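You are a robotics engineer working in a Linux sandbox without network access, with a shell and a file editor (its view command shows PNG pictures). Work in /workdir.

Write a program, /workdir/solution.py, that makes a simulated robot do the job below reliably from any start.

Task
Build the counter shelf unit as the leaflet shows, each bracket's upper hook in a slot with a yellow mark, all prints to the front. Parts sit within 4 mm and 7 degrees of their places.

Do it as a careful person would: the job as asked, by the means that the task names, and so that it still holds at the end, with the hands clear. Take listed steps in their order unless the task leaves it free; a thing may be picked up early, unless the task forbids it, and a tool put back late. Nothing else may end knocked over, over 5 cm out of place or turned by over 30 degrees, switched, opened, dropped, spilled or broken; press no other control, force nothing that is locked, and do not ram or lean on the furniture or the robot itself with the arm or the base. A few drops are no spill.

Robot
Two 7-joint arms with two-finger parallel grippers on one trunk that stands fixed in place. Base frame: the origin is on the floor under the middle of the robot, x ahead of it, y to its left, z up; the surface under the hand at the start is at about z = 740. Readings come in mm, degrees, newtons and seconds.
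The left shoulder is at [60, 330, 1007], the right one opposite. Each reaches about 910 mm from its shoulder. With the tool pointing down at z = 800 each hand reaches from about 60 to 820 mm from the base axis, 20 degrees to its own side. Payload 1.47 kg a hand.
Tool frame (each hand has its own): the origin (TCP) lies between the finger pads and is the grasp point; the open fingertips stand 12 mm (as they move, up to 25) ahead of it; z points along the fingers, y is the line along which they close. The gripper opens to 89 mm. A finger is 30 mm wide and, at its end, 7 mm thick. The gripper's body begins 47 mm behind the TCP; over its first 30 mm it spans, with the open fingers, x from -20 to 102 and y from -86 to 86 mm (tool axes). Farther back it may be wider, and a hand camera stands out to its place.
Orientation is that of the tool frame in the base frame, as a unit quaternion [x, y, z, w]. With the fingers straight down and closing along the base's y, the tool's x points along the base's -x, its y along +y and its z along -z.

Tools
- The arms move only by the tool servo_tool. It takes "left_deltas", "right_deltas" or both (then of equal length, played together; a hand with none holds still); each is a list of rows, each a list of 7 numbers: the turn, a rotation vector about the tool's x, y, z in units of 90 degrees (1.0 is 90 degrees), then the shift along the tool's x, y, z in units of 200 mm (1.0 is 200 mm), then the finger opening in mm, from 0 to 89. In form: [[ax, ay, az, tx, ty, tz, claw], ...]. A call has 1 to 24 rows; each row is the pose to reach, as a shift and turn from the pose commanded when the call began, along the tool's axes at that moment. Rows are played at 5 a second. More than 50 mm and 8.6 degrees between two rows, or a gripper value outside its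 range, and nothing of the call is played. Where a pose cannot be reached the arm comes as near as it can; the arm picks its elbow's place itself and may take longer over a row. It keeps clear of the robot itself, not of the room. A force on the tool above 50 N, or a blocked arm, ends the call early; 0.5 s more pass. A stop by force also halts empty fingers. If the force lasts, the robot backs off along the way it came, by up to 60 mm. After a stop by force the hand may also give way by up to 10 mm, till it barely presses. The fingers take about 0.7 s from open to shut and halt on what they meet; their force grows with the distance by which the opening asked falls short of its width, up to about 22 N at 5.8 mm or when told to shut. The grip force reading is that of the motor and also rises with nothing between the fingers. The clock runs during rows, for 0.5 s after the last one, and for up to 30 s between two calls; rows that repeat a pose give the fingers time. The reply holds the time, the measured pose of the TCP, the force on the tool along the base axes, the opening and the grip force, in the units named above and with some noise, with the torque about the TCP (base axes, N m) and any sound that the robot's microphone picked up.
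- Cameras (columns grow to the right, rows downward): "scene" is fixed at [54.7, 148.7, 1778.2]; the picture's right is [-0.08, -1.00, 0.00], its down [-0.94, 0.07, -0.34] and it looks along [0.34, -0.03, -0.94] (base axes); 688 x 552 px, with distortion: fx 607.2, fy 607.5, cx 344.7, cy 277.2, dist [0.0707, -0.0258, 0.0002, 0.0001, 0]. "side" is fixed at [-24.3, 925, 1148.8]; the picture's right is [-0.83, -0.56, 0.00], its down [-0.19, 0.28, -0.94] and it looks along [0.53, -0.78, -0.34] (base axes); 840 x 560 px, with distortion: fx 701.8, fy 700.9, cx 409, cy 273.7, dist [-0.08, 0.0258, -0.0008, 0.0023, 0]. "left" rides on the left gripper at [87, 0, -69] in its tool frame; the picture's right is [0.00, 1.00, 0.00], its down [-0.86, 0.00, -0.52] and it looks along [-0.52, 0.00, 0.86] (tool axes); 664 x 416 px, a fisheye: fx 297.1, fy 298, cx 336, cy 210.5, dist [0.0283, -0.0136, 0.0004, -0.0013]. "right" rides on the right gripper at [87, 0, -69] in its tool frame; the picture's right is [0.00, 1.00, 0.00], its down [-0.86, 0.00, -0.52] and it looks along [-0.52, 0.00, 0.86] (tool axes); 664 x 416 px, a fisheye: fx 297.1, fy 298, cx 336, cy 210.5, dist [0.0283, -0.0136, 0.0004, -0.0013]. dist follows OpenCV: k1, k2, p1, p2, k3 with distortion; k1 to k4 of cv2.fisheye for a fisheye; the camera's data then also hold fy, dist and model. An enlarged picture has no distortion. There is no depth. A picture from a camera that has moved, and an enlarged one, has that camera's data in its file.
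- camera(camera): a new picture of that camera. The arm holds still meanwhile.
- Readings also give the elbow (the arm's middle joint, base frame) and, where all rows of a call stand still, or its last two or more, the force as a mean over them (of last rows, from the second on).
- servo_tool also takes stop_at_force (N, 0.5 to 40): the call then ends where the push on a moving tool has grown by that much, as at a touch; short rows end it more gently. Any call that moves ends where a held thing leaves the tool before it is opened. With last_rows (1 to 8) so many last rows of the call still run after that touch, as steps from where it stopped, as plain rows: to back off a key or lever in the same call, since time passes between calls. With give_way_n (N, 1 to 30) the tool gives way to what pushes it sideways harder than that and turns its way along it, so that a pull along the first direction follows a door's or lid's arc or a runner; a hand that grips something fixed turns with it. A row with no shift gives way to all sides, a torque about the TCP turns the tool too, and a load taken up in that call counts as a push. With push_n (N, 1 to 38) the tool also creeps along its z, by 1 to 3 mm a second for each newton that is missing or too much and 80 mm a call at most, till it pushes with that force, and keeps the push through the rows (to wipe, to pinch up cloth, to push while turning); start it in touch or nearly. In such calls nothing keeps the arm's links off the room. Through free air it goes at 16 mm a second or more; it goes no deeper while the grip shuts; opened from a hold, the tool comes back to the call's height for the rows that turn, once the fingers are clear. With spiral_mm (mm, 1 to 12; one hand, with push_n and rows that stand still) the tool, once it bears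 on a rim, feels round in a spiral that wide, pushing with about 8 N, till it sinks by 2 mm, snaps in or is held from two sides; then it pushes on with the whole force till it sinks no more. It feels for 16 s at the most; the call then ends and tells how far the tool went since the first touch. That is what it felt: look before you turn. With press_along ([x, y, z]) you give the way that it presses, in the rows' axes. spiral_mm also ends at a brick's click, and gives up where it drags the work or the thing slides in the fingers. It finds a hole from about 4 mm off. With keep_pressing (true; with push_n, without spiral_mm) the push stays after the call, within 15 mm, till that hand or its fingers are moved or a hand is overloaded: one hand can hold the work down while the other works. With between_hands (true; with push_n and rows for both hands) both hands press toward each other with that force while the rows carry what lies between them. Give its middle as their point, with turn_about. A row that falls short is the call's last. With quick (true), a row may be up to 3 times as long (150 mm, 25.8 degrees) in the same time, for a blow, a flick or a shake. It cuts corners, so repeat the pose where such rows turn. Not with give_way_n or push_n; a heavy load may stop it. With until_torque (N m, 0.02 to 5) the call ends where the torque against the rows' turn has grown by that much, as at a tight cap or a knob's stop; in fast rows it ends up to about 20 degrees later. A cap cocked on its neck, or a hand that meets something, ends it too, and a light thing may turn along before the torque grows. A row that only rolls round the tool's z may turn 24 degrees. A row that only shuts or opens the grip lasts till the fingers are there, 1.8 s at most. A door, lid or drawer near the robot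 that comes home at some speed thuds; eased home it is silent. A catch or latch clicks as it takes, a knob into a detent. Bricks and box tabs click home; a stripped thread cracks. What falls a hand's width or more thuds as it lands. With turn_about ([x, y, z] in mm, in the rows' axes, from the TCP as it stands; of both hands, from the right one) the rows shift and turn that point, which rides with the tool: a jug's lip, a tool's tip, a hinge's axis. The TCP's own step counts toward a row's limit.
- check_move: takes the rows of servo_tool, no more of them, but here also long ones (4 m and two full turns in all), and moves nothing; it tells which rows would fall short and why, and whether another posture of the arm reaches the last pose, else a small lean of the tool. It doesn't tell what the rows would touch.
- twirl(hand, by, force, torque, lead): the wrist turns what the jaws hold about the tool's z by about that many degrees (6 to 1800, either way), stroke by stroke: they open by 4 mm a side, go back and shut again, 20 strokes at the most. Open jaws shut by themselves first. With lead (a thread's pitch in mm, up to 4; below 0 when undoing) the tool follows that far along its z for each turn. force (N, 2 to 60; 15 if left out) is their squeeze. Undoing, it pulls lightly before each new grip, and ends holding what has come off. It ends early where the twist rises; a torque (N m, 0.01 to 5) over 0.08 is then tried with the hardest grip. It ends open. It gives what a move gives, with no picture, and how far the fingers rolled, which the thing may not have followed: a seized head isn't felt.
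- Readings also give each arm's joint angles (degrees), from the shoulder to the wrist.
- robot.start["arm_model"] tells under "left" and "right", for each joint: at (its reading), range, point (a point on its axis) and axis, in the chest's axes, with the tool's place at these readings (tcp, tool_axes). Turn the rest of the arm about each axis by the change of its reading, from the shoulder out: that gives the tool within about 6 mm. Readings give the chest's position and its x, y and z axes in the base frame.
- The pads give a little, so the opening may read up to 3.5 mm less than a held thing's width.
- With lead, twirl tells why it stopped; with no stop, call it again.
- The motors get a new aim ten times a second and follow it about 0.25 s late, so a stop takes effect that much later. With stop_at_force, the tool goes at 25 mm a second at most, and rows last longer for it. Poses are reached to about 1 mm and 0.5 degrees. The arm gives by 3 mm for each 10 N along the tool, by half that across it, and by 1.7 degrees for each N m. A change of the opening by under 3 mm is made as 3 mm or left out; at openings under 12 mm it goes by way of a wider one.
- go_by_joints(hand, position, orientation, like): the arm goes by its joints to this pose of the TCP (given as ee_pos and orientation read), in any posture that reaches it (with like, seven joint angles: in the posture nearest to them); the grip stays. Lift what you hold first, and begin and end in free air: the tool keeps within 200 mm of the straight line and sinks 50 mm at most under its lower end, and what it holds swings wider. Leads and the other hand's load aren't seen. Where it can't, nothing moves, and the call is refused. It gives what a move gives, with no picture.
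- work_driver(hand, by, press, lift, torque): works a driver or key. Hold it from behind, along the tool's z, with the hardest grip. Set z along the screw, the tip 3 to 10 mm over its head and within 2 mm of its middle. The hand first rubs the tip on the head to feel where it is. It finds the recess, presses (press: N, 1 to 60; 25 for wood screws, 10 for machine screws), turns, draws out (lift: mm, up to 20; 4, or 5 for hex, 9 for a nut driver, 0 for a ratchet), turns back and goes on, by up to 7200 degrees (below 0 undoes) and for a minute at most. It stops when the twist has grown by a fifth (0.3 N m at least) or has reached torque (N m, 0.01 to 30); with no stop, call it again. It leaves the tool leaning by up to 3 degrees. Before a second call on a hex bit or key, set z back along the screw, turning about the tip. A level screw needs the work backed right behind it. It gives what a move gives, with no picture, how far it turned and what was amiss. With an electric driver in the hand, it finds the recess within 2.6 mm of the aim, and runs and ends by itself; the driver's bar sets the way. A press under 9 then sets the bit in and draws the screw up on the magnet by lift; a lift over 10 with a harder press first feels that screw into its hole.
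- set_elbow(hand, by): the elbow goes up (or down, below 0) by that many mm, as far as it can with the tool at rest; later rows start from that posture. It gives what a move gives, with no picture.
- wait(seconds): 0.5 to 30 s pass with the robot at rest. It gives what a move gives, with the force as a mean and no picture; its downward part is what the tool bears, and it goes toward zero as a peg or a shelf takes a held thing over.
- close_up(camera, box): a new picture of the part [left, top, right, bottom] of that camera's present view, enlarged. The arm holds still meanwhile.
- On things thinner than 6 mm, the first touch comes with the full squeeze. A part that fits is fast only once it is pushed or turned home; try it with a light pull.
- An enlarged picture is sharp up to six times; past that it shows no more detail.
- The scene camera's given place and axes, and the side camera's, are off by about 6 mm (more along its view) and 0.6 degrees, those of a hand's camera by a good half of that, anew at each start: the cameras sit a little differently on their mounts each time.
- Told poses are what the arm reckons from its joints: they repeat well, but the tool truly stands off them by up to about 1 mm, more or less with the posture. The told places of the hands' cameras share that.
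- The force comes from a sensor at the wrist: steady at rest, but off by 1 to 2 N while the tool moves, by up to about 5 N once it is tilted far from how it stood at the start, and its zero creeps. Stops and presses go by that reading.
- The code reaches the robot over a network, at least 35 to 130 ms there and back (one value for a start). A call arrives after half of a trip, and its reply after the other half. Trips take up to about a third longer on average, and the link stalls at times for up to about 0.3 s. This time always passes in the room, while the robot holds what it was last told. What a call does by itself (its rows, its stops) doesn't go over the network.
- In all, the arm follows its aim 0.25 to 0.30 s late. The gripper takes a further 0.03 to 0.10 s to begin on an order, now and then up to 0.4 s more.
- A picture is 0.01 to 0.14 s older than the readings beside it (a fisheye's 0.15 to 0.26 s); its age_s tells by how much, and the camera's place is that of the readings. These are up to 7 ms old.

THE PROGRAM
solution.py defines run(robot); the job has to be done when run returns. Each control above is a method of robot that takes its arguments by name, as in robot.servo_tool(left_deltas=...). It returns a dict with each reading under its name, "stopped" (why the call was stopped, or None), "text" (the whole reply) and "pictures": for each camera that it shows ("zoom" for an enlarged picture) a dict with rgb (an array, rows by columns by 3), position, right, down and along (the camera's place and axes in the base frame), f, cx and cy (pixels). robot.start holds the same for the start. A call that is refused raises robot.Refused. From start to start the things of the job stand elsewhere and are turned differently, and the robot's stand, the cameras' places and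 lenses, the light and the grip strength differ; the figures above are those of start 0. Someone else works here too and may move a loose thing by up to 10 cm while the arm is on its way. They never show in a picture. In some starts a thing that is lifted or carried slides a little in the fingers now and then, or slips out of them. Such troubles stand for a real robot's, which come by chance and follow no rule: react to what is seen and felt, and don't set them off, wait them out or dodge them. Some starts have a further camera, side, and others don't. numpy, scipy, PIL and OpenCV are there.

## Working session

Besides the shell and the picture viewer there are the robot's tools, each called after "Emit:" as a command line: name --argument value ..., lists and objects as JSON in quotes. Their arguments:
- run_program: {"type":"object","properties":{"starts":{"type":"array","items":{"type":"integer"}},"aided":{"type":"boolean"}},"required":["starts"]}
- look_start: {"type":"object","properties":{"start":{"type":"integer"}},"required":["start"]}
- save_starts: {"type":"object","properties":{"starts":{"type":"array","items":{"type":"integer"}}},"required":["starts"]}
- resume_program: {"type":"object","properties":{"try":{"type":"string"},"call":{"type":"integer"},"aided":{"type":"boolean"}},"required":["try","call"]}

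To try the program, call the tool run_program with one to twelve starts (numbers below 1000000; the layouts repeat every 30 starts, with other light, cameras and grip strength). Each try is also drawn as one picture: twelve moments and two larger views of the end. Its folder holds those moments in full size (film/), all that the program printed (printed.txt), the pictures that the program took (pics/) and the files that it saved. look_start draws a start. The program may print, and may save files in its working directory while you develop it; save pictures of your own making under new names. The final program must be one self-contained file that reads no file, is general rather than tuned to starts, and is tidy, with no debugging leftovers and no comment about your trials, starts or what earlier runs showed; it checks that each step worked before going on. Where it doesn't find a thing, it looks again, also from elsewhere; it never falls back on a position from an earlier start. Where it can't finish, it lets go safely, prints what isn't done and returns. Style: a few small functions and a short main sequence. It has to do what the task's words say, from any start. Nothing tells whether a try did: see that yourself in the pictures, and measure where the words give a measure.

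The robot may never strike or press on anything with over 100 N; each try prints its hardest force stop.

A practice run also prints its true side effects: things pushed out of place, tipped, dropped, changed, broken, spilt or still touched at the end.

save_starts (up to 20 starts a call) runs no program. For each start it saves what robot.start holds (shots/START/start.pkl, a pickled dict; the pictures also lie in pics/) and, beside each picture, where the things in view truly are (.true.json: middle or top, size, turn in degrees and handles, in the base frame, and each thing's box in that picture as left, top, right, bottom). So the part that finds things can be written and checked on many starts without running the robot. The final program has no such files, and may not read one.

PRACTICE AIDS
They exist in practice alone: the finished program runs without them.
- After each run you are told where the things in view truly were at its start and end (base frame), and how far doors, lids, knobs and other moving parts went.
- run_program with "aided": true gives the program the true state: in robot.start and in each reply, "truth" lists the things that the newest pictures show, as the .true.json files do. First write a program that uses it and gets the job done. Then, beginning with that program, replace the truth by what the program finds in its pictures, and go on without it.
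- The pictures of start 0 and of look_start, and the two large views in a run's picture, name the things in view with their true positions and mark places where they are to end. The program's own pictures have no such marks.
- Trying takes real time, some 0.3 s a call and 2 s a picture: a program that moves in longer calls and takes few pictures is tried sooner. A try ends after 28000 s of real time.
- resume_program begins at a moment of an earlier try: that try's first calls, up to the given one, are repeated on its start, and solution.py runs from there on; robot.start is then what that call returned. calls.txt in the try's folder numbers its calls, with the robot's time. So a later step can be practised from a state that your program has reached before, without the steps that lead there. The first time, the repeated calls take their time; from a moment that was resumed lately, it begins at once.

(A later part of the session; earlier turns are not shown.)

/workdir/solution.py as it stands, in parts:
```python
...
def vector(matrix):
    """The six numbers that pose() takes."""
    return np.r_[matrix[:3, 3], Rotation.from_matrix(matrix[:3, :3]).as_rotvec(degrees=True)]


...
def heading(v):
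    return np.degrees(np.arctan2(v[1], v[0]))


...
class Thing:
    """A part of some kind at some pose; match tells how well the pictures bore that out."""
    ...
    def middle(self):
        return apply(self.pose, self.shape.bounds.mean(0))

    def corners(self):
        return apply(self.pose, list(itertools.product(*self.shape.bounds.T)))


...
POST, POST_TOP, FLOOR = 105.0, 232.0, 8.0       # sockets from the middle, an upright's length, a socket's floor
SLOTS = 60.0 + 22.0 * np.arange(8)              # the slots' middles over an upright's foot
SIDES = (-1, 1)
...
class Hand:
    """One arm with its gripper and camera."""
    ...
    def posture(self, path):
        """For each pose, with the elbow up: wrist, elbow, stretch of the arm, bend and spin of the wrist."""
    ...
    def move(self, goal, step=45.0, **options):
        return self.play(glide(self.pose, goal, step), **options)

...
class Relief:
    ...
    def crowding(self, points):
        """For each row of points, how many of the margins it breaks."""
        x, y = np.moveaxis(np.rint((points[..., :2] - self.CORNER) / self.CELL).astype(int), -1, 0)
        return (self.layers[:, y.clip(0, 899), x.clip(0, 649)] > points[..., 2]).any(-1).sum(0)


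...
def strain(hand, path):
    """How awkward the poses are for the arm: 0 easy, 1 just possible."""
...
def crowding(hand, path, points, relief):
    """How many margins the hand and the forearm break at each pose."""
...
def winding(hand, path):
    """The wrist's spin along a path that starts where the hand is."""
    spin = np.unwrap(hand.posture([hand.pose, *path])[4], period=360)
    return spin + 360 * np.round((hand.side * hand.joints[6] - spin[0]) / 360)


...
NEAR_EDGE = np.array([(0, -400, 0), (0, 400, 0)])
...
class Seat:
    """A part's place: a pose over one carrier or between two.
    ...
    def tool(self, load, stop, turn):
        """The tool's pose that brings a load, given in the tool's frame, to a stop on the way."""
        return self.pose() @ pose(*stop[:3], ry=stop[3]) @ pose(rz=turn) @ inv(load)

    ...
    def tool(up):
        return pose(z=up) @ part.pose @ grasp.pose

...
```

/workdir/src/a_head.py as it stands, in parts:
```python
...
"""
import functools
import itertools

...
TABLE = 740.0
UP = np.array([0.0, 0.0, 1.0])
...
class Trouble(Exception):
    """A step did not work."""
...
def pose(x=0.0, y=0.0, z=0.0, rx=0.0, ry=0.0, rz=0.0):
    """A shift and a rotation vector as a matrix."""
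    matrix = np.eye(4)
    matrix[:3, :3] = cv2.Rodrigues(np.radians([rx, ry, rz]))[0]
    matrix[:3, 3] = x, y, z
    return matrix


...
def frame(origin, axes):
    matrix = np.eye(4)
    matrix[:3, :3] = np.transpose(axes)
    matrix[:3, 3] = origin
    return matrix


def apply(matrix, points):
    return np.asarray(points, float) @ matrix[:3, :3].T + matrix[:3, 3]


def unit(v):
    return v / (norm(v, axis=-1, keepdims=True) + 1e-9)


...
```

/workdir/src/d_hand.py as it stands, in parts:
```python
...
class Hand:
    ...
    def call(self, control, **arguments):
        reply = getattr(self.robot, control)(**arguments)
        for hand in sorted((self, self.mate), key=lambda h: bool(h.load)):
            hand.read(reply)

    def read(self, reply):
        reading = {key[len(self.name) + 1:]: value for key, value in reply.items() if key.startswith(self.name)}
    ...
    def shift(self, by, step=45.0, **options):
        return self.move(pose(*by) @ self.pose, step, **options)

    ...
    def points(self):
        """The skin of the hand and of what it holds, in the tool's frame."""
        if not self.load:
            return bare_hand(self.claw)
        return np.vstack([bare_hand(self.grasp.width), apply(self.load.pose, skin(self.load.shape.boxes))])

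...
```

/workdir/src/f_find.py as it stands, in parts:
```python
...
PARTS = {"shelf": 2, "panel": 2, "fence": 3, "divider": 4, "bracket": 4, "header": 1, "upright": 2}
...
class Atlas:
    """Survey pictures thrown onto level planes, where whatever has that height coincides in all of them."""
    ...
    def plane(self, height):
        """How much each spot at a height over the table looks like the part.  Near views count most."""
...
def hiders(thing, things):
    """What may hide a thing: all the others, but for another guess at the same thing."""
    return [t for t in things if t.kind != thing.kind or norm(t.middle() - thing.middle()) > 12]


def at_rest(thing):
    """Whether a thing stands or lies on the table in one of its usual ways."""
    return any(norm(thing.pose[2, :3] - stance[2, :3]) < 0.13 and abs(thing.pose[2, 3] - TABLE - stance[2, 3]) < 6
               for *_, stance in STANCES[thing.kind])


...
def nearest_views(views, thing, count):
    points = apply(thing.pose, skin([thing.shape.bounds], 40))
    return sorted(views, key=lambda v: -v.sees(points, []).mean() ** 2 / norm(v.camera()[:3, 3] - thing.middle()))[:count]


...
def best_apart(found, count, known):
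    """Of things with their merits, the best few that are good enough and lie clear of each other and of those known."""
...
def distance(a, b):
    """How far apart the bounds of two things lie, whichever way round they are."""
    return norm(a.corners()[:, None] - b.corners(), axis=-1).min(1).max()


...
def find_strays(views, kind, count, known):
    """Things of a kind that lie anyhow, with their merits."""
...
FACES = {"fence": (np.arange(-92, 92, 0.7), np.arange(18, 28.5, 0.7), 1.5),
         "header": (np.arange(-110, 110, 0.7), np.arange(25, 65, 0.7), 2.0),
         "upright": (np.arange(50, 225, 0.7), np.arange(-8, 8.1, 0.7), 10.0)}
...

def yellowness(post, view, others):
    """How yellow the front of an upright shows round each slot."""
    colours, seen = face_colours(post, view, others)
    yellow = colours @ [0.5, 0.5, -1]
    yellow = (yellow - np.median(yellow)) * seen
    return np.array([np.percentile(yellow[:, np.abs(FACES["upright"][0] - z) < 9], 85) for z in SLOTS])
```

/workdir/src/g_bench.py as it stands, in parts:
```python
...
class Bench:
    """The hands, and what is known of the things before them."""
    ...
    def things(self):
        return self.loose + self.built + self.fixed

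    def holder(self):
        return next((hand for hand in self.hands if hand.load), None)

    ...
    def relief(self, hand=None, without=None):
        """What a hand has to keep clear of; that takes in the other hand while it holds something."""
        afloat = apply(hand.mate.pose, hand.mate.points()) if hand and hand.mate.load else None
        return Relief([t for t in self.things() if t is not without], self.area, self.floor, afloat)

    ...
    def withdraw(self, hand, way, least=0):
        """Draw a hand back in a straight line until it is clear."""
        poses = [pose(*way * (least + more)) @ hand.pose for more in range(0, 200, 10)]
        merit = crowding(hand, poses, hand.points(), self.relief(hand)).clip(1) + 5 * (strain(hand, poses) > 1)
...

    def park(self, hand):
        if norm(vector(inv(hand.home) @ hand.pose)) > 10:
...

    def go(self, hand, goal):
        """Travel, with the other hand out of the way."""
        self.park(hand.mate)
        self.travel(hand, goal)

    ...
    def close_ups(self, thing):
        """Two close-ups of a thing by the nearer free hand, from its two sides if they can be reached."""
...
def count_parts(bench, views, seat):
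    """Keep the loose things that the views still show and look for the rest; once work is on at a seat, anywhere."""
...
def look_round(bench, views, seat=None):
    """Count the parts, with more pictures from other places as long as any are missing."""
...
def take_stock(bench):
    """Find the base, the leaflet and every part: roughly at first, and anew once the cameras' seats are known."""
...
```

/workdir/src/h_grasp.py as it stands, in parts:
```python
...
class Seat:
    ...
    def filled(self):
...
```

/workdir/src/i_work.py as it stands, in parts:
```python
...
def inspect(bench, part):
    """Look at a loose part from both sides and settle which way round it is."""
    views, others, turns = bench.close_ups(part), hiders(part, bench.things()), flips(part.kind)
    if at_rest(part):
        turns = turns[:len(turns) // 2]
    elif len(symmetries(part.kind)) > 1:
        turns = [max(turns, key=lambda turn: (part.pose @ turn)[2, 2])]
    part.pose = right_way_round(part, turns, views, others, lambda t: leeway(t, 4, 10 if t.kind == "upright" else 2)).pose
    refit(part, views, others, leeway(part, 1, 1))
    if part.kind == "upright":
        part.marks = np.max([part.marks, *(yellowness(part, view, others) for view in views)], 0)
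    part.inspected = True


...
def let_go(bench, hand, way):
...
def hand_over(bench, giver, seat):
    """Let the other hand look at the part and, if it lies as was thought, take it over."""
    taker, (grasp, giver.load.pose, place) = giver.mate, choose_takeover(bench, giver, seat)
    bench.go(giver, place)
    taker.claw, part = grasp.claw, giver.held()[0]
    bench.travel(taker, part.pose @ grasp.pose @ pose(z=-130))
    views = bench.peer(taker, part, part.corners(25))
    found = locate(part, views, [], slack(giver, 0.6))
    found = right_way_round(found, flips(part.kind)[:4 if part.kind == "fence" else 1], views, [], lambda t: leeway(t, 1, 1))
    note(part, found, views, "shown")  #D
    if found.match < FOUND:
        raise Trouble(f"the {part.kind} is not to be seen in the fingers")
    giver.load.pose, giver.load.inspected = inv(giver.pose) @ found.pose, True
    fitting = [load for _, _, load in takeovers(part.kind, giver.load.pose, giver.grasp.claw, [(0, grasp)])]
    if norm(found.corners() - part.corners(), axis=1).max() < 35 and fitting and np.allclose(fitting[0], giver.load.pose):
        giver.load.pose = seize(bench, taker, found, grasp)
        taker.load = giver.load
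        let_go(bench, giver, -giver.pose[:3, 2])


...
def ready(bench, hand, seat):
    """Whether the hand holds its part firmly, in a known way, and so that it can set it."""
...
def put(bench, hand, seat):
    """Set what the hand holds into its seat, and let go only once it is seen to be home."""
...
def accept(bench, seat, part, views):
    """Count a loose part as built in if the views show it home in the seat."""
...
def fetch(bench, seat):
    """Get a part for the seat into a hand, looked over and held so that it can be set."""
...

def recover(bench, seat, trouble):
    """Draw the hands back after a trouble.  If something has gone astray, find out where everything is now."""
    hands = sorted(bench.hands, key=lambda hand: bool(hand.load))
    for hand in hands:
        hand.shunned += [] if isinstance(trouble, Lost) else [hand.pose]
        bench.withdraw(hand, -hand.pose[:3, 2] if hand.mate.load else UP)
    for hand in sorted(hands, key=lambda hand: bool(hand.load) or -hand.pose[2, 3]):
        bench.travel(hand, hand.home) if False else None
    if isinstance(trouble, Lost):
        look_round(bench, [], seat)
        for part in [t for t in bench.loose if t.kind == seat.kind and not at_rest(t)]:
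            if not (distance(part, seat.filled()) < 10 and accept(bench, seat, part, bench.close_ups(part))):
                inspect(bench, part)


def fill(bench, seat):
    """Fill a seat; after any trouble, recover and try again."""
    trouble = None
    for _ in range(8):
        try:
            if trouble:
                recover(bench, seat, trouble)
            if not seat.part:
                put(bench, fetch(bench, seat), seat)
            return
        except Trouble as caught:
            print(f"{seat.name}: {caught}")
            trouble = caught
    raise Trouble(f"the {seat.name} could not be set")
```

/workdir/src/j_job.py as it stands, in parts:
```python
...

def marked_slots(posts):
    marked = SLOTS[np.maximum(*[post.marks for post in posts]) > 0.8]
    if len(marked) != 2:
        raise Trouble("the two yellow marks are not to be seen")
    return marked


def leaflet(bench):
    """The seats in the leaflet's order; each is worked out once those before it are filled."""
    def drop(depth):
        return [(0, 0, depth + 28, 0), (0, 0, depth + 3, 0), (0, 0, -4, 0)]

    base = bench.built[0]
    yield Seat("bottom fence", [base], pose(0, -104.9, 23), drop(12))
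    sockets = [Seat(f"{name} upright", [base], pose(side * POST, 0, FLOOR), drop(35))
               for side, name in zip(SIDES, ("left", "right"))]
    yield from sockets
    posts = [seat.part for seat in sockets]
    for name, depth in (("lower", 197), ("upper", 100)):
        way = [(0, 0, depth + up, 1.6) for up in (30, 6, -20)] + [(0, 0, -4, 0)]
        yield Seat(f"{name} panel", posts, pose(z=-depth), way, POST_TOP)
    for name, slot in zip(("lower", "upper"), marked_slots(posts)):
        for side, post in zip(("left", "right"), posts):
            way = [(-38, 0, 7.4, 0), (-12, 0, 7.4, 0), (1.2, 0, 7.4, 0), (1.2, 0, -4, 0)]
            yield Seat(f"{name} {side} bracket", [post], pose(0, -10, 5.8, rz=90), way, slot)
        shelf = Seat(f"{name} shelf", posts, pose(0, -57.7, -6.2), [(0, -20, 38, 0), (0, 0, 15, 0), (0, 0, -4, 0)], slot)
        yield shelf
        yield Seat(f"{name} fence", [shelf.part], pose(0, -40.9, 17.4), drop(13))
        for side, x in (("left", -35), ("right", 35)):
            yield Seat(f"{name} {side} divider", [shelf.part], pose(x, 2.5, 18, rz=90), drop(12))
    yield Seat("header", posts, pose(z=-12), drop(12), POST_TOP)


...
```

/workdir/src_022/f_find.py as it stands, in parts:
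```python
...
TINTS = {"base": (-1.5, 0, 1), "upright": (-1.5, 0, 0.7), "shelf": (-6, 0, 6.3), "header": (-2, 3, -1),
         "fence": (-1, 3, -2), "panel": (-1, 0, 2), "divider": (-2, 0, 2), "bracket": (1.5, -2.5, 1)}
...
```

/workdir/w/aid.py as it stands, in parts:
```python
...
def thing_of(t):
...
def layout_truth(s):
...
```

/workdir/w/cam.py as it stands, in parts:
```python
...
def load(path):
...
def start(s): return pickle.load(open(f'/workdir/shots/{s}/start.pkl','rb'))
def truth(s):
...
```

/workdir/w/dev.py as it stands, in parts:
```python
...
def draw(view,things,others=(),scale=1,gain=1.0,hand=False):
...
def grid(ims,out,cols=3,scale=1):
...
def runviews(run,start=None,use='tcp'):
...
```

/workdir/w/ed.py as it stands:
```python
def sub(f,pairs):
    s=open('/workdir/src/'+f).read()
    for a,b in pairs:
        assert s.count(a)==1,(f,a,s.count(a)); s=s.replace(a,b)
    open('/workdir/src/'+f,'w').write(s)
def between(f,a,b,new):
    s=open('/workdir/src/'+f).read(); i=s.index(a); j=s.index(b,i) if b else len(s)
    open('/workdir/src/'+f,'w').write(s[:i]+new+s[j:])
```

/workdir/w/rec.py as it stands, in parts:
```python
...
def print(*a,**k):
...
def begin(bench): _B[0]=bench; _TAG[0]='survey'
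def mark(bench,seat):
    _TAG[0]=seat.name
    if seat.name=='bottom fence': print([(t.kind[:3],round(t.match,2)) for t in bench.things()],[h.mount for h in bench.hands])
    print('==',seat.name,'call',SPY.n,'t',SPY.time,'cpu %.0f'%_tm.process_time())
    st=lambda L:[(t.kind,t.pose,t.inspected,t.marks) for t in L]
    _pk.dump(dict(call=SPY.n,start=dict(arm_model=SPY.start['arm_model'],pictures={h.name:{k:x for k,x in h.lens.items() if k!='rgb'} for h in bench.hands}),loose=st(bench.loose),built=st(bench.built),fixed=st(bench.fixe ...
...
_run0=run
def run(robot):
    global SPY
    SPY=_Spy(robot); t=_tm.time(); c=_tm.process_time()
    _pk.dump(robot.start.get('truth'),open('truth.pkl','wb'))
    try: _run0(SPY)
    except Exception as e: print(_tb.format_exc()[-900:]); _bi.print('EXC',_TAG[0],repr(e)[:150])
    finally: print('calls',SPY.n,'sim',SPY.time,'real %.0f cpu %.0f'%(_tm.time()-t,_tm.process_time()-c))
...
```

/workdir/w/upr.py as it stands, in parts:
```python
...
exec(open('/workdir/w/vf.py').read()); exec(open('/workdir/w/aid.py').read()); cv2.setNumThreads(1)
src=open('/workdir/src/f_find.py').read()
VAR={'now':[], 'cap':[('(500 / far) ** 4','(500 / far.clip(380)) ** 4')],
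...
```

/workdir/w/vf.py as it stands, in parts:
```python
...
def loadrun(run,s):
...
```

```bash
cd /workdir && cat > /tmp/e1.py <<'E'
exec(open('/workdir/w/ed.py').read())
sub('d_hand.py',[('''        reply = getattr(self.robot, control)(**arguments)
''','''        try:
            reply = getattr(self.robot, control)(**arguments)
        except self.robot.Refused as refusal:
            raise Trouble(f"the robot refused: {refusal}") from None
''')])
between('i_work.py','def recover(',None,'''def recover(bench, seat, trouble):
    """Draw the hands back after a trouble.  If something has gone astray, find out where everything is now."""
    for hand in bench.hands:
        hand.shunned += [] if isinstance(trouble, Lost) else [hand.pose]
    bench.retreat()
    if isinstance(trouble, Lost):
        look_round(bench, [], seat)
        for part in [t for t in bench.loose if t.kind == seat.kind and not at_rest(t)]:
            if not (distance(part, seat.filled()) < 10 and accept(bench, seat, part, bench.close_ups(part))):
                inspect(bench, part)


def fill(bench, seat):
    """Fill a seat; after any trouble, recover and try again."""
    trouble = None
    for hand in bench.hands:
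        hand.shunned = []
    for _ in range(8):
        try:
            if trouble:
                recover(bench, seat, trouble)
            if not seat.part:
                put(bench, fetch(bench, seat), seat)
            return
        except Trouble as caught:
            print(f"{seat.name}: {caught}")
            trouble = caught
    raise Trouble(f"the {seat.name} could not be set")


def lay_down(bench, hand):
    """Lower what a hand holds onto a free spot of the table and let go of it."""
    low = apply(hand.pose, hand.points())[:, 2].min()
    spots = itertools.product(range(280, 700, 20), range(-400, 560, 20))
    poses = np.array([frame((x, y, hand.pose[2, 3] - low + TABLE + 26), hand.pose[:3, :3].T) for x, y in spots])
    bench.go(hand, poses[np.argmin(crowding(hand, poses, hand.points(), bench.relief(hand)) + 3 * strain(hand, poses))])
    hand.shift((0, 0, -60), 3, stop_at_force=4)
    let_go(bench, hand, UP)
''')
sub('i_work.py',[('''    if norm(found.corners() - part.corners(), axis=1).max() < 35 and fitting and np.allclose(fitting[0], giver.load.pose):
        giver.load.pose''','''    as_thought = norm(found.corners() - part.corners(), axis=1).max() < 35 and fitting and np.allclose(fitting[0], giver.load.pose)
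    if as_thought and not ready(bench, giver, seat):
        giver.load.pose'''),
('''"""Let the other hand look at the part and, if it lies as was thought, take it over."""''','''"""Let the other hand look at the part and, if it has to be held otherwise, take it over."""'''),
('''    if part.kind == "upright":
        part.marks = np.max([part.marks, *(yellowness(part, view, others) for view in views)], 0)
''','''    if part.kind == "upright":
        part.marks = yellowness(part, views, others)
''')])
between('f_find.py','def yellowness(',None,'''def yellowness(post, views, others):
    """How yellow the front of an upright shows round each slot."""
    marks = [post.marks]
    for colours, seen in (face_colours(post, view, others) for view in views):
        yellow = colours @ [0.5, 0.5, -1]
        yellow = (yellow - np.median(yellow)) * seen
        marks.append([np.percentile(yellow[:, np.abs(FACES["upright"][0] - z) < 9], 85) for z in SLOTS])
    return np.max(marks, 0)
''')
sub('g_bench.py',[('''    def go(self, hand, goal):''','''    def retreat(self):
        """Draw both hands back from whatever they are at and park them, an empty one first."""
        hands = sorted(self.hands, key=lambda hand: (bool(hand.load), -hand.pose[2, 3]))
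        for hand in hands:
            self.withdraw(hand, -hand.pose[:3, 2] if hand.mate.load else UP)
        for hand in hands:
            self.park(hand)

    def go(self, hand, goal):''')])
between('j_job.py','def marked_slots','    posts = [seat','''def marked_slots(bench, posts):
    """The heights of the two slots with a yellow mark.  If these have not shown yet, the uprights are looked at again."""
    for post in (None, *posts):
        if post:
            post.marks = yellowness(post, bench.close_ups(post), hiders(post, bench.things()))
        marked = SLOTS[np.maximum(posts[0].marks, posts[1].marks) > 0.7]
        if len(marked) == 2:
            return marked
    raise Trouble("the two yellow marks are not to be seen")


def leaflet(bench):
    """The seats in the leaflet's order; each is worked out once those before it are filled."""
    def drop(depth):
        return [(0, 0, depth + 28, 0), (0, 0, depth + 3, 0), (0, 0, -4, 0)]

    base = bench.built[0]
    sockets = [Seat(f"{name} upright", [base], pose(side * POST, 0, FLOOR), drop(35))
               for side, name in zip(SIDES, ("left", "right"))]
    yield from sockets
    yield Seat("bottom fence", [base], pose(0, -104.9, 23), drop(12))
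''')
sub('j_job.py',[('marked_slots(posts)):','marked_slots(bench, posts)):')])
between('j_job.py','def run(',None,'''def stand_down(bench):
    """Lay down what is still held and take the hands away."""
    try:
        bench.retreat()
        if bench.holder():
            lay_down(bench, bench.holder())
            bench.retreat()
    except Trouble as trouble:
        print(f"The hands could not be cleared: {trouble}.")


def run(robot):
    bench = Bench(robot)
    begin(bench)  #D
    try:
        take_stock(bench)
        for seat in leaflet(bench):
            mark(bench, seat)  #D
            fill(bench, seat)
        print("The shelf unit is built.")
    except Trouble as trouble:
        left = collections.Counter(PARTS) - collections.Counter(t.kind for t in bench.built)
        print(f"Not done, as {trouble}. Still to be set: {', '.join(f'{n} x {kind}' for kind, n in left.items())}.")
    stand_down(bench)
''')
sub('a_head.py',[('import functools\n','import collections\nimport functools\n')])
E
python3 /tmp/e1.py && sed -i "s/if seat.name=='bottom fence': print/if seat.name=='left upright': print/" w/rec.py && ./b.sh dev && cat w/dev.py && python3 -m pyflakes solution.py 2>&1 | head
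```

```text
1812 solution.py
"""offline helpers: exec the src files and wrap recorded pictures"""
import sys,glob,json,pickle,re,numpy as np,cv2
np.set_printoptions(precision=2,suppress=True,linewidth=200)
for f in sorted(glob.glob('/workdir/src/*.py')): exec(compile(open(f).read(),f,'exec'))
def loadpic(path):
    p=json.load(open(path[:-4]+'.json')); p['rgb']=cv2.imread(path)[:,:,::-1].copy(); return p
class FakeHand:
    def __init__(s,m=None): s.mount=np.zeros(6) if m is None else np.array(m,float)
def toldframe(p): return frame(p['position'],[p[k] for k in('right','down','along')])
def oldview(run,n,base,hand,opening=89):
    g=lambda n:loadpic(glob.glob(f'/workdir/runs/{run:03d}_*/pics/{n:03d}_*.png')[0])
    return View(g(n),hand,toldframe(g(base))@inv(CAMERA),opening)
def draw(view,things,others=(),scale=1,gain=1.0,hand=False):
    im=view.picture['rgb'][:,:,::-1].astype(float); im=(255*(im/255)**(1/gain)).astype(np.uint8)
    im=cv2.resize(im,None,fx=scale,fy=scale,interpolation=cv2.INTER_CUBIC)
    for t in things:
        e=apply(t.pose,t.shape.edges).mean(1); s=view.sees(e,[*things,*others]); uv=(view.project(e[s])+.5)*scale-.5
        for u,v in uv: cv2.circle(im,(int(u*16),int(v*16)),int(12*max(1,scale**.5)),(255,0,255) if t.kind in('header',) else (0,255,0),-1,cv2.LINE_AA,4)
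    if hand:
        for b in view.blocks[0][1]:
            for a,c in wires(*b.T):
                uv=(view.project(apply(view.tool,np.linspace(a,c,12)))+.5)*scale-.5
                cv2.polylines(im,[np.clip(uv,-5000,5000).astype(np.int32)],False,(0,255,255),1)
    return im
def grid(ims,out,cols=3,scale=1):
    h=max(i.shape[0] for i in ims); w=max(i.shape[1] for i in ims); rows=(len(ims)+cols-1)//cols
    M=np.zeros((rows*h,cols*w,3),np.uint8)
    for k,i in enumerate(ims): M[k//cols*h:k//cols*h+i.shape[0],k%cols*w:k%cols*w+i.shape[1]]=i
    cv2.imwrite(out,cv2.resize(M,None,fx=scale,fy=scale,interpolation=cv2.INTER_AREA))
def runviews(run,start=None,use='tcp'):
    d=glob.glob(f'/workdir/runs/{run:03d}_start{"*" if start is None else start}')[0]
    L=pickle.load(open(d+'/views.pkl','rb')); files=[f for f in sorted(glob.glob(d+'/pics/*.png'),key=lambda f:int(f.split('/')[-1].split('_')[0])) if not f.split('/')[-1].startswith('000_')]
    H={'left':FakeHand(),'right':FakeHand()}; out=[]
    for l,f in list(zip(L,files))[:globals().get("NMAX")]:
        p=dict(l['pic']); p['rgb']=cv2.imread(f)[:,:,::-1].copy(); H[l['hand']].name=l['hand']
        v=View(p,H[l['hand']],l['tool'],l.get('blocks') or [(l['tool'],finger_boxes(l['opening']))]); v.log=l; v.tag=l['tag']; v.file=f
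        if use=='cam': v.tool=toldframe(p)@inv(CAMERA)
        out.append(v)
    return out,H
python3.13: No module named pyflakes
```

```bash
cd /workdir && cat > w/names.py <<'E'
import symtable,builtins,sys,ast,re
src=open('/workdir/solution.py').read(); top=symtable.symtable(src,'s','exec')
G={s.get_name() for s in top.get_symbols() if s.is_assigned() or s.is_imported() or s.is_namespace()}|set(dir(builtins))|{'SPY'}
used=set()
def walk(t):
    for s in t.get_symbols():
        if s.is_referenced() and (s.is_global() or t is top):
            used.add(s.get_name())
            if s.get_name() not in G: print('undefined',t.get_name(),s.get_name())
        if t.get_type()=='function' and s.is_local() and not s.is_referenced() and s.get_name()[0] not in '_.' and not any(c.lookup(s.get_name()).is_free() for c in t.get_children() if s.get_name() in c.get_identifiers()): print('unused local',t.get_name(),s.get_name())
    for c in t.get_children(): walk(c)
walk(top); print('unused globals',[n for n in G-used-set(dir(builtins)) if n[0]!='_'])
for n in ast.walk(ast.parse(src)):
    if isinstance(n,ast.FunctionDef) and len(re.findall(r'\b'+n.name+r'\b',src))<2: print('unused def',n.name)
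E
python3 w/names.py; ls pics/found*.pkl; cat > w/mock.py <<'E'
"""kinematic mock: mock.py starts  (planning only; vision stubbed)"""
exec(open('/workdir/w/dev.py').read()); exec(open('/workdir/w/aid.py').read()); import time,os,builtins,traceback
cv2.setNumThreads(1); VERB=os.environ.get('V')
def print(*a,**k):
    if VERB or (isinstance(a[0],str) and re.match(r'[a-z ]+: |Not done|The hands',a[0])): builtins.print(*a,**k)
def note(*a): pass
def fit(thing,views,others,spread):
    t=Thing(thing.kind,thing.pose); t.match=.7 if views else 0; return t
def printed(*a): return 0
def yellowness(*a): return np.array([0,0,2,0,0,0,2,0.])
def look_round(*a): pass
def feel_in(hand,seat): hand.move(seat.tool(hand.load.pose,(0,0,0,0)))
class Mock:
    class Refused(Exception): pass
    def __init__(s,st): s.start=st; s.r={k:v for k,v in st.items()}; s.r['stopped']=None; s.n=0; s.rows=0; s.P={}; s.worst=0
    def servo_tool(s,**kw):
        s.n+=1
        for h in s.b.hands:
            rows=kw.get(h.name+'_deltas')
            if rows:
                path=[h.pose@pose(*np.multiply(r[3:6],200),*np.multiply(r[:3],90)) for r in rows]; s.rows+=len(rows)
                for a,b in zip([h.pose]+path,path):
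                    v=vector(inv(a)@b); assert norm(v[:3])<50 and norm(v[3:])<8.6,v
                s.worst=max(s.worst,strain(h,path).max()); p=path[-1]
                s.r[h.name+'_ee_pos']=p[:3,3]; s.r[h.name+'_orientation']=Rotation.from_matrix(p[:3,:3]).as_quat()
                s.r[h.name+'_joint angles']=Hand.POSTURE[:6]+[h.side*winding(h,path)[-1]]; s.r[h.name+'_elbow']=h.posture(p)[1][0]
                s.r[h.name+'_opening']=rows[-1][6] or h.grasp.width
        return s.r
    def wait(s,**k): s.n+=1; return s.r
    set_elbow=go_by_joints=wait
    def camera(s,camera): s.n+=1; return dict(pictures={camera:s.start['pictures'][camera]})
    def close_up(s,camera,box): s.n+=1; return dict(pictures={'zoom':s.start['pictures'][camera]})
def make(s):
    r=Mock(pickle.load(open(f'/workdir/shots/{s%30}/start.pkl','rb'))); b=r.b=Bench(r)
    T=[thing_of(t) for t in layout_truth(s)]; F=[f for f in glob.glob('/workdir/pics/found*.pkl') if int(f[19:-4])%30==s%30]
    if F: T=[Thing(*x) for x in pickle.load(open(F[-1],'rb'))]
    else:
        f=[t for t in T if t.kind=='fence'][0]; T+=[Thing('fence',f.pose@pose(y=d)) for d in (-43,43)]
    b.built=[t for t in T if t.kind=='base']; b.loose=[t for t in T if t.kind!='base']; m=b.built[0].middle()
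    for t in T: t.match=.7
    x=max(m[0]+150,max(t.corners()[:,0].max() for t in T if abs(t.middle()[1]-m[1])<230)+10)
    b.fixed=[Thing('leaflet',pose(x,m[1],740,rz=-90))]; b.area=np.vstack([t.corners() for t in T if t.kind not in RACKS]+[NEAR_EDGE]); b.floor=TABLE
    for h in b.hands: h.shift((0,0,1130-h.pose[2,3]))
    return r,b
_choose=choose; LINE=['']
def choose(bench,seat):
    p=_choose(bench,seat); LINE[0]+=' '+seat.kind[0]+p[1].name[0].upper(); return p
_ho=hand_over
def hand_over(b,g,s): LINE[0]+='>'; return _ho(b,g,s)
if __name__=='__main__':
  for s in map(int,sys.argv[1].split(',')):
    r,b=make(s); t0=time.time(); LINE[0]=''
    try:
        for seat in leaflet(b):
            print('==',seat.name)
            if any(t.kind==seat.kind for t in b.loose): fill(b,seat)
    except Trouble as e: LINE[0]+=' FAIL '+str(e)
    stand_down(b)
    builtins.print(s,'%d'%heading(b.built[0].pose[:2,0]),LINE[0],'calls',r.n,'rows',r.rows,'strain %.2f'%r.worst,'%.0fs'%(time.time()-t0),flush=True)
E
OMP_NUM_THREADS=1 python3 w/mock.py 7 2>&1 | tail -30
```

```text
unused local plate outline
unused local plate y
unused local upright_shape z
unused local sample self
unused local find_edges lines
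unused local find_edges along
unused local calibrate others
unused local calibrate shift
unused local calibrate turn
unused local calibrate tries
unused local calibrate view
unused local misfit corners
unused local skin spacing
unused local skeleton joints
unused local crowding wrist
unused local crowding elbow
unused local route top
unused local standing_out third
unused local standing_out side
unused local standing_out end
unused local hiders thing
unused local find_resting atlas
unused local flips middle
unused local find_leaflet base
unused local missing there
unused local relief without
unused local withdraw way
unused local withdraw least
unused local peer axes
unused local grasps_from_above top
unused local grasps_from_above middle
unused local grasps_from_above shifts
unused local grasps_from_above steepest
unused local grasps_anyhow body
unused local cost named
unused local settings seat
unused local settings relief
unused local choose whole
unused local choose relief
unused local right_way_round spread
unused local lay_down low
unused globals []
unused def __getattr__
pics/found100.pkl
pics/found101.pkl
pics/found104.pkl
pics/found105.pkl
pics/found106.pkl
pics/found107.pkl
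pics/found110.pkl
pics/found114.pkl
pics/found12.pkl
pics/found19.pkl
pics/found2.pkl
pics/found5.pkl
pics/found61.pkl
pics/found63.pkl
pics/found64.pkl
pics/found66.pkl
pics/found67.pkl
pics/found68.pkl
pics/found69.pkl
pics/found70.pkl
pics/found82.pkl
pics/found85.pkl
pics/found93.pkl
pics/found97.pkl
pics/found98.pkl
pics/found99.pkl
7 5  uR uR uL uL fL fL pL pL bR bR bR bR sL sL fL fL dR dL bR bR bL bL sL sL fL fL dL dL hL hL calls 1007 rows 4182 strain 1.02 96s
```

```bash
cd /workdir && sed -i "s/        if t.get_type()=='function'.*//" w/names.py; export OMP_NUM_THREADS=1 OPENBLAS_NUM_THREADS=1; (timeout 3000 python3 w/mock.py 0,1,2,3,4,5,6,8,9,10,11,12,13,14 > /tmp/m0.txt 2>&1 &) ; timeout 3000 python3 w/mock.py 23,15,16,17,18,19,20,21,22,24,25,26,27,29 > /tmp/m1.txt 2>&1; cat /tmp/m0.txt /tmp/m1.txt
```

```text
Still running in the background as job /tmp/bash_jobs.1000/1c032deacc4a (pid 8735).
```

```bash
cat /tmp/m0.txt /tmp/m1.txt | cut -c1-250 | uniq -c
```

```text
      1 0 8  uR uR uL uL fL fL pL pL bR bR bL bL sL sL fL fL dL dL bR bR bL bL sL sL fL fL dL dL calls 932 rows 3856 strain 1.02 83s
      1 1 -179  uL uL uR uR fL fL pL pL bL bL bL bL sL sL fL fL dL dL bL bL bR bR sL sL fL fL dL dL hL hL calls 1005 rows 4172 strain 1.00 79s
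      1 2 -91  uL uL uL uL fR fR pL pL bL bL bR bR sL sL fL fL dL dR bL bL bR bR sL sL fL fL dL dL hL hL calls 1015 rows 4216 strain 0.98 85s
      1 3 -5  uL uL uL uL fL fL pR pL bR bR bR bR sL sL fL fL dR dL bR bR bR bR sL sL fL fL dL dL hL hL calls 1003 rows 4175 strain 1.02 84s
      1 4 -87  uL uL uR uR fL fL pR pL bR bR bR bR sL sL fL fL dR dR bL bL bL bL sL sL fL fL dL dR hL hL calls 1017 rows 4157 strain 0.97 88s
      1 5 -88  uL uL uL uL fR fR pL pL bR bR bR bR sL sL fL fL dL dR bL bL bR bR sL sL fL fL dL dL hL hL calls 1004 rows 3951 strain 0.99 93s
      1 header: no free path
      1 6 -93  uL uL uR uR> fL fL pL pL bL bL bR bR sL sL fL fL dL dL bL bL bR bR sL sL fL fL dL dL hL hL calls 1015 rows 3833 strain 1.00 96s
      1 8 -87  uR uR uR uR fL fL pL pL bR bR bL bL sL sL fL fL dR dR bL bL bR bR sL sL fL fL dL dR hL hL calls 1010 rows 3955 strain 1.02 89s
      1 23 -76  uR uR> uR uR fL fL pL pL bR bR bR bR sR sR fL fL dL dL bL bL bR bR sL sL fL fL dL dR calls 966 rows 3782 strain 1.01 78s
      1 15 -89  uL uL uR uR fL fL pL pL bR bR bR bR sL sL fL fL dL dR bL bL bR bR sL sL fL fL dL dR hL hL calls 1016 rows 4243 strain 1.02 81s
      1 16 -102  uL uL uR uR fL fL pL pL bR bR bR bR sL sL fL fL dL dR bL bL bR bR sL sL fL fL dL dL hL hL calls 1016 rows 4255 strain 0.95 86s
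      1 17 -85  uL uL uR uR fL fL pL pL bR bR bR bR sL sL fL fL dR dR bL bL bR bR sL sL fL fL dL dR hL hL calls 1019 rows 4231 strain 0.98 84s
      1 18 -35  uL uL uL uL fL fL pL pL bR bR bL bL sL sL fL fL dL dL bL bL bL bL sL sL fL fL dL dL calls 936 rows 3647 strain 1.01 72s
      1 19 -82  uL uL uR uR fL fL pL pL bR bR bR bR sL sL fL fL dR dR bL bL bR bR sL sL fL fL dL dR hL hL calls 1019 rows 4286 strain 1.00 92s
      1 20 -85  uL uL uR uR fL fL pR pL bR bR bR bR sL sL fL fL dR dR bL bL bR bR sL sL fL fL dL dR hL hL calls 1021 rows 4342 strain 1.01 99s
      1 21 -179  uL uL uR uR fL fL pL pL bL bL bR bR sL sL fL fL dL dR bL bL bR bR sL sL fL fL dL dL calls 937 rows 3806 strain 1.02 87s
      1 Traceback (most recent call last):
      1   File "/workdir/w/mock.py", line 56, in <module>
      1     if any(t.kind==seat.kind for t in b.loose): fill(b,seat)
      1                                                 ~~~~^^^^^^^^
      1   File "/workdir/src/i_work.py", line 256, in fill
      1     put(bench, fetch(bench, seat), seat)
      1                ~~~~~^^^^^^^^^^^^^
      1   File "/workdir/src/i_work.py", line 222, in fetch
      1     part, hand, grasp = choose(bench, seat)
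      1                         ~~~~~~^^^^^^^^^^^^^
      1   File "/workdir/w/mock.py", line 47, in choose
      1     p=_choose(bench,seat); LINE[0]+=' '+seat.kind[0]+p[1].name[0].upper(); return p
      1   File "/workdir/src/h_grasp.py", line 194, in choose
      1     options, plans, whole = settings(bench, seat), [], bench.relief()
      1                             ~~~~~~~~^^^^^^^^^^^^^
      1   File "/workdir/src/h_grasp.py", line 155, in settings
      1     costs = {hand: [(setting_cost(hand, seat, inv(grasp.pose), grasp.claw, relief)[0], grasp) for grasp in grasps_from_above(seat.kind)]
      1                      ~~~~~~~~~~~~^^^^^^^^^^^^^^^^^^^^^^^^^^^^^^^^^^^^^^^^^^^^^^^^^
      1   File "/workdir/src/h_grasp.py", line 149, in setting_cost
      1     return min(((cost(load @ turn), load @ turn) for turn in symmetries(seat.kind)), key=lambda option: option[0])
      1   File "/workdir/src/h_grasp.py", line 149, in <genexpr>
      1     return min(((cost(load @ turn), load @ turn) for turn in symmetries(seat.kind)), key=lambda option: option[0])
      1                  ~~~~^^^^^^^^^^^^^
      1   File "/workdir/src/h_grasp.py", line 146, in cost
      1     poses = [seat.tool(named, stop) for stop in ((0, 0, 0, 0), *seat.way[:-1], (0, 0, 45, 0))]
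      1              ~~~~~~~~~^^^^^^^^^^^^^
      1   File "/workdir/src/h_grasp.py", line 108, in tool
      1     return self.pose() @ pose(*stop[:3], ry=stop[3]) @ inv(load)
      1            ~~~~~~~~~^^
      1   File "/workdir/src/h_grasp.py", line 92, in pose
      1     points = [apply(t.pose, (0, 0, self.height)) for t in self.carriers]
      1                     ^^^^^^
      1 AttributeError: 'NoneType' object has no attribute 'pose'
```

```bash
cd /workdir && cat > w/fnd.py <<'E'
"""finder check on recorded surveys: fnd.py k n [cal] [runs glob]"""
__name__='x'; NMAX=20
exec(open('/workdir/w/vf.py').read()); exec(open('/workdir/w/aid.py').read()); cv2.setNumThreads(1)
import time,os,builtins
def print(*a,**k): pass
runs=[d for d in sorted(glob.glob('/workdir/runs/'+(sys.argv[4] if len(sys.argv)>4 else '02[2367]_*'))) if os.path.exists(d+'/truth.pkl') and os.path.exists(d+'/views.pkl')][int(sys.argv[1])::int(sys.argv[2])]
for d in runs:
    run,s=int(d.split('/')[-1][:3]),int(d.split('start')[-1]); V,H=runviews(run,s); t0=time.time()
    if sys.argv[3]=='cal':
        L=pickle.load(open(d+'/views.pkl','rb'))
        for l in L[18:]: H[l['hand']].mount=l['mount']
    V=V[:10]; T=pickle.load(open(d+'/truth.pkl','rb')) or layout_truth(s); T=[thing_of(t) for t in T]
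    b=Bench.__new__(Bench); b.hands=[]; b.loose,b.built,b.fixed=[],[],[]; b.area=NEAR_EDGE
    count_parts(b,V,None); found=b.things()
    line='%d %.0fs'%(s,time.time()-t0)
    for kind,count in {'base':1,**RACKS,**PARTS}.items():
        f=[t for t in found if t.kind==kind]; e=[min([norm(t.middle()-u.middle()) for u in f] or [999]) for t in T if t.kind==kind]
        line+=' %s%s%.2f'%(kind[:2],'' if len(f)==count else '[%d MISSING]'%(count-len(f)),min([t.merit for t in f] or [0]))+('/%.0f'%max(e) if e else '')+('!!' if e and max(e)>9 else '')
    builtins.print(line,flush=True)
    if sys.argv[3]=='cal': pickle.dump([(t.kind,t.pose) for t in found],open(f'/workdir/pics/found{s}.pkl','wb'))
E
cat > w/t5.py <<'E'
__name__='x'; exec(open('/workdir/w/vf.py').read()); exec(open('/workdir/w/aid.py').read()); import time
ims=[]
for s,i0,kind,name in ((98,58,'panel','upper_panel'),(100,68,'panel','upper_panel'),(107,47,'upright','right_upright')):
    V,F=loadrun(27,s); d=pickle.load(open(f'runs/027_start{s}/state_{name}.pkl','rb'))
    V=V[-10:]
    known=[Thing(k,p) for k,p,_,_ in d['loose']+d['built']+d['fixed'] if not(k==kind=='upright' and p[2,3]<745)]+[Thing(*x) for x in pickle.load(open(f'pics/found{s}.pkl','rb')) if x[0] in RACKS]
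    known=[t for t in known if not (t.kind==kind=='panel' and t.pose[2,3]<750)]
    print(s,[(t['centre'],t.get('tilt')) for t in V[-1].log['truth'] if kind in t['name']])
    t0=time.time(); R=best_apart(find_strays(V,kind,1,known),1,known); print('%.0fs'%(time.time()-t0),[(t.middle().round(),t.merit,np.degrees(np.arccos(t.pose[2,2])).round()) for t in R])
    if R: ims+=[draw(v,R,known,gain=1.3) for v in nearest_views(V,R[0],3)]
grid(ims,'pics/a.png',3,1)
E
pkill -f mock.py; cat /tmp/m0.txt | tail -6 | cut -c1-200; export OMP_NUM_THREADS=1 OPENBLAS_NUM_THREADS=1; (python3 w/fnd.py 0 3 cal > /tmp/f0.txt 2>&1 &); python3 w/t5.py; cat /tmp/f0.txt
```

```text
4 -87  uL uL uR uR fL fL pR pL bR bR bR bR sL sL fL fL dR dR bL bL bL bL sL sL fL fL dL dR hL hL calls 1017 rows 4157 strain 0.97 88s
5 -88  uL uL uL uL fR fR pL pL bR bR bR bR sL sL fL fL dL dR bL bL bR bR sL sL fL fL dL dL hL hL calls 1004 rows 3951 strain 0.99 93s
header: no free path
6 -93  uL uL uR uR> fL fL pL pL bL bL bR bR sL sL fL fL dL dL bL bL bR bR sL sL fL fL dL dL hL hL calls 1015 rows 3833 strain 1.00 96s
8 -87  uR uR uR uR fL fL pL pL bR bR bL bL sL sL fL fL dR dR bL bL bR bR sL sL fL fL dL dR hL hL calls 1010 rows 3955 strain 1.02 89s
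9 -89  uL uL uR uR fL fL pL pL bR bR bR bR sL sL fL fL dR dR bL bL bR bR sL sL fL fL dR dR hL hL calls 1013 rows 4140 strain 1.03 89s
98 [([482.0, 228.0, 778.0], 64), ([569.0, 56.0, 831.0], 0)]
   stray panel 0.26 0.57 [469. 228. 808.] [488. 213. 780.]
   stray panel 0.24 0.78 [480. 229. 791.] [482. 229. 777.]
   stray panel 0.22 0.29 [481. 224. 822.] [486. 214. 837.]
   stray panel 0.20 0.29 [422. 556. 751.] [420. 557. 754.]
   stray panel 0.20 0.78 [482. 227. 782.] [482. 229. 777.]
   stray panel 0.20 0.33 [408. 555. 753.] [419. 556. 756.]
   stray panel 0.19 0.25 [402. 546. 775.] [406. 547. 770.]
   stray panel 0.19 0.23 [477. 198. 848.] [472. 205. 847.]
15s [(array([482., 229., 777.]), np.float64(0.8497207782995432), np.float64(115.0))]
100 [([523.0, -98.0, 773.0], 105), ([550.0, 65.0, 831.0], 1)]
   stray panel 0.44 0.81 [525. -99. 782.] [523. -97. 772.]
   stray panel 0.43 0.81 [523. -98. 776.] [523. -97. 772.]
   stray panel 0.41 0.81 [ 529. -101.  787.] [523. -97. 772.]
   stray panel 0.38 0.81 [523. -97. 792.] [523. -97. 772.]
   stray panel 0.34 0.46 [523. -98. 799.] [526. -98. 786.]
   stray panel 0.33 0.81 [ 534. -106.  787.] [523. -97. 772.]
   stray panel 0.32 0.46 [534. -98. 802.] [526. -98. 786.]
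   stray panel 0.32 0.81 [517. -90. 783.] [523. -97. 772.]
14s [(array([523., -97., 772.]), np.float64(0.9398018982863479), np.float64(105.0))]
107 [([586.0, 220.0, 769.0], 80), ([542.0, 230.0, 864.0], 0)]
   stray upright 0.34 0.22 [ 535. -335.  841.] [ 536. -337.  846.]
   stray upright 0.32 0.21 [ 539. -320.  865.] [ 549. -321.  867.]
   stray upright 0.32 0.21 [ 537. -338.  852.] [ 545. -338.  850.]
   stray upright 0.30 0.26 [668. 399. 783.] [667. 398. 786.]
   stray upright 0.29 0.23 [ 532. -342.  825.] [ 525. -343.  829.]
   stray upright 0.28 0.22 [671. 405. 776.] [668. 405. 790.]
   stray upright 0.27 0.22 [ 539. -289.  855.] [ 539. -282.  857.]
   stray upright 0.27 0.24 [666. 397. 788.] [666. 404. 787.]
24s []
12 20s ba0.74/1 pl0.91 sm0.93 ho0.75 sh0.74/2 pa0.88/2 fe0.83/2 di0.84/3 br0.67/3 he0.87 up0.74/1
5 19s ba0.73/1 pl0.83 sm0.86 ho0.75 sh0.73/1 pa0.75/2 fe0.70/0 di0.77/3 br0.65/3 he0.81 up0.62/1
64 18s ba0.72/1 pl0.82 sm0.91 ho0.87 sh0.83/1 pa0.85/2 fe0.74/2 di0.80/2 br0.66/3 he0.87 up0.70/1
```

```bash
cd /workdir && cat > w/t6.py <<'E'
__name__='x'; exec(open('/workdir/w/vf.py').read()); exec(open('/workdir/w/aid.py').read()); import time
s,kind,name=107,'upright','right_upright'
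V,F=loadrun(27,s); d=pickle.load(open(f'runs/027_start{s}/state_{name}.pkl','rb')); V=V[-10:]
known=[Thing(k,p) for k,p,_,_ in d['loose']+d['built']+d['fixed'] if not(k==kind=='upright' and p[2,3]<745)]+[Thing(*x) for x in pickle.load(open(f'pics/found{s}.pkl','rb')) if x[0] in RACKS]
t=Thing('upright',pose(586,220,769)@pose(z=-116)); near=nearest_views(V,t,4)
ims=[draw(v,[],known,gain=1.3) for v in near]
alike = [t for t in known if t.kind == "leaflet" or unit(np.array(TINTS[t.kind])) @ unit(np.array(TINTS[kind])) > 0.7]
A=Atlas(V,kind,alike)
for h in (15,40): ims.append(cv2.cvtColor((np.clip(A.plane(h).T[::-1,::-1]*.8+.2,0,1)*255).astype(np.uint8),cv2.COLOR_GRAY2BGR))
grid(ims,'pics/a.png',3,1)
E
python3 w/t6.py
```

```text
(no output)
```

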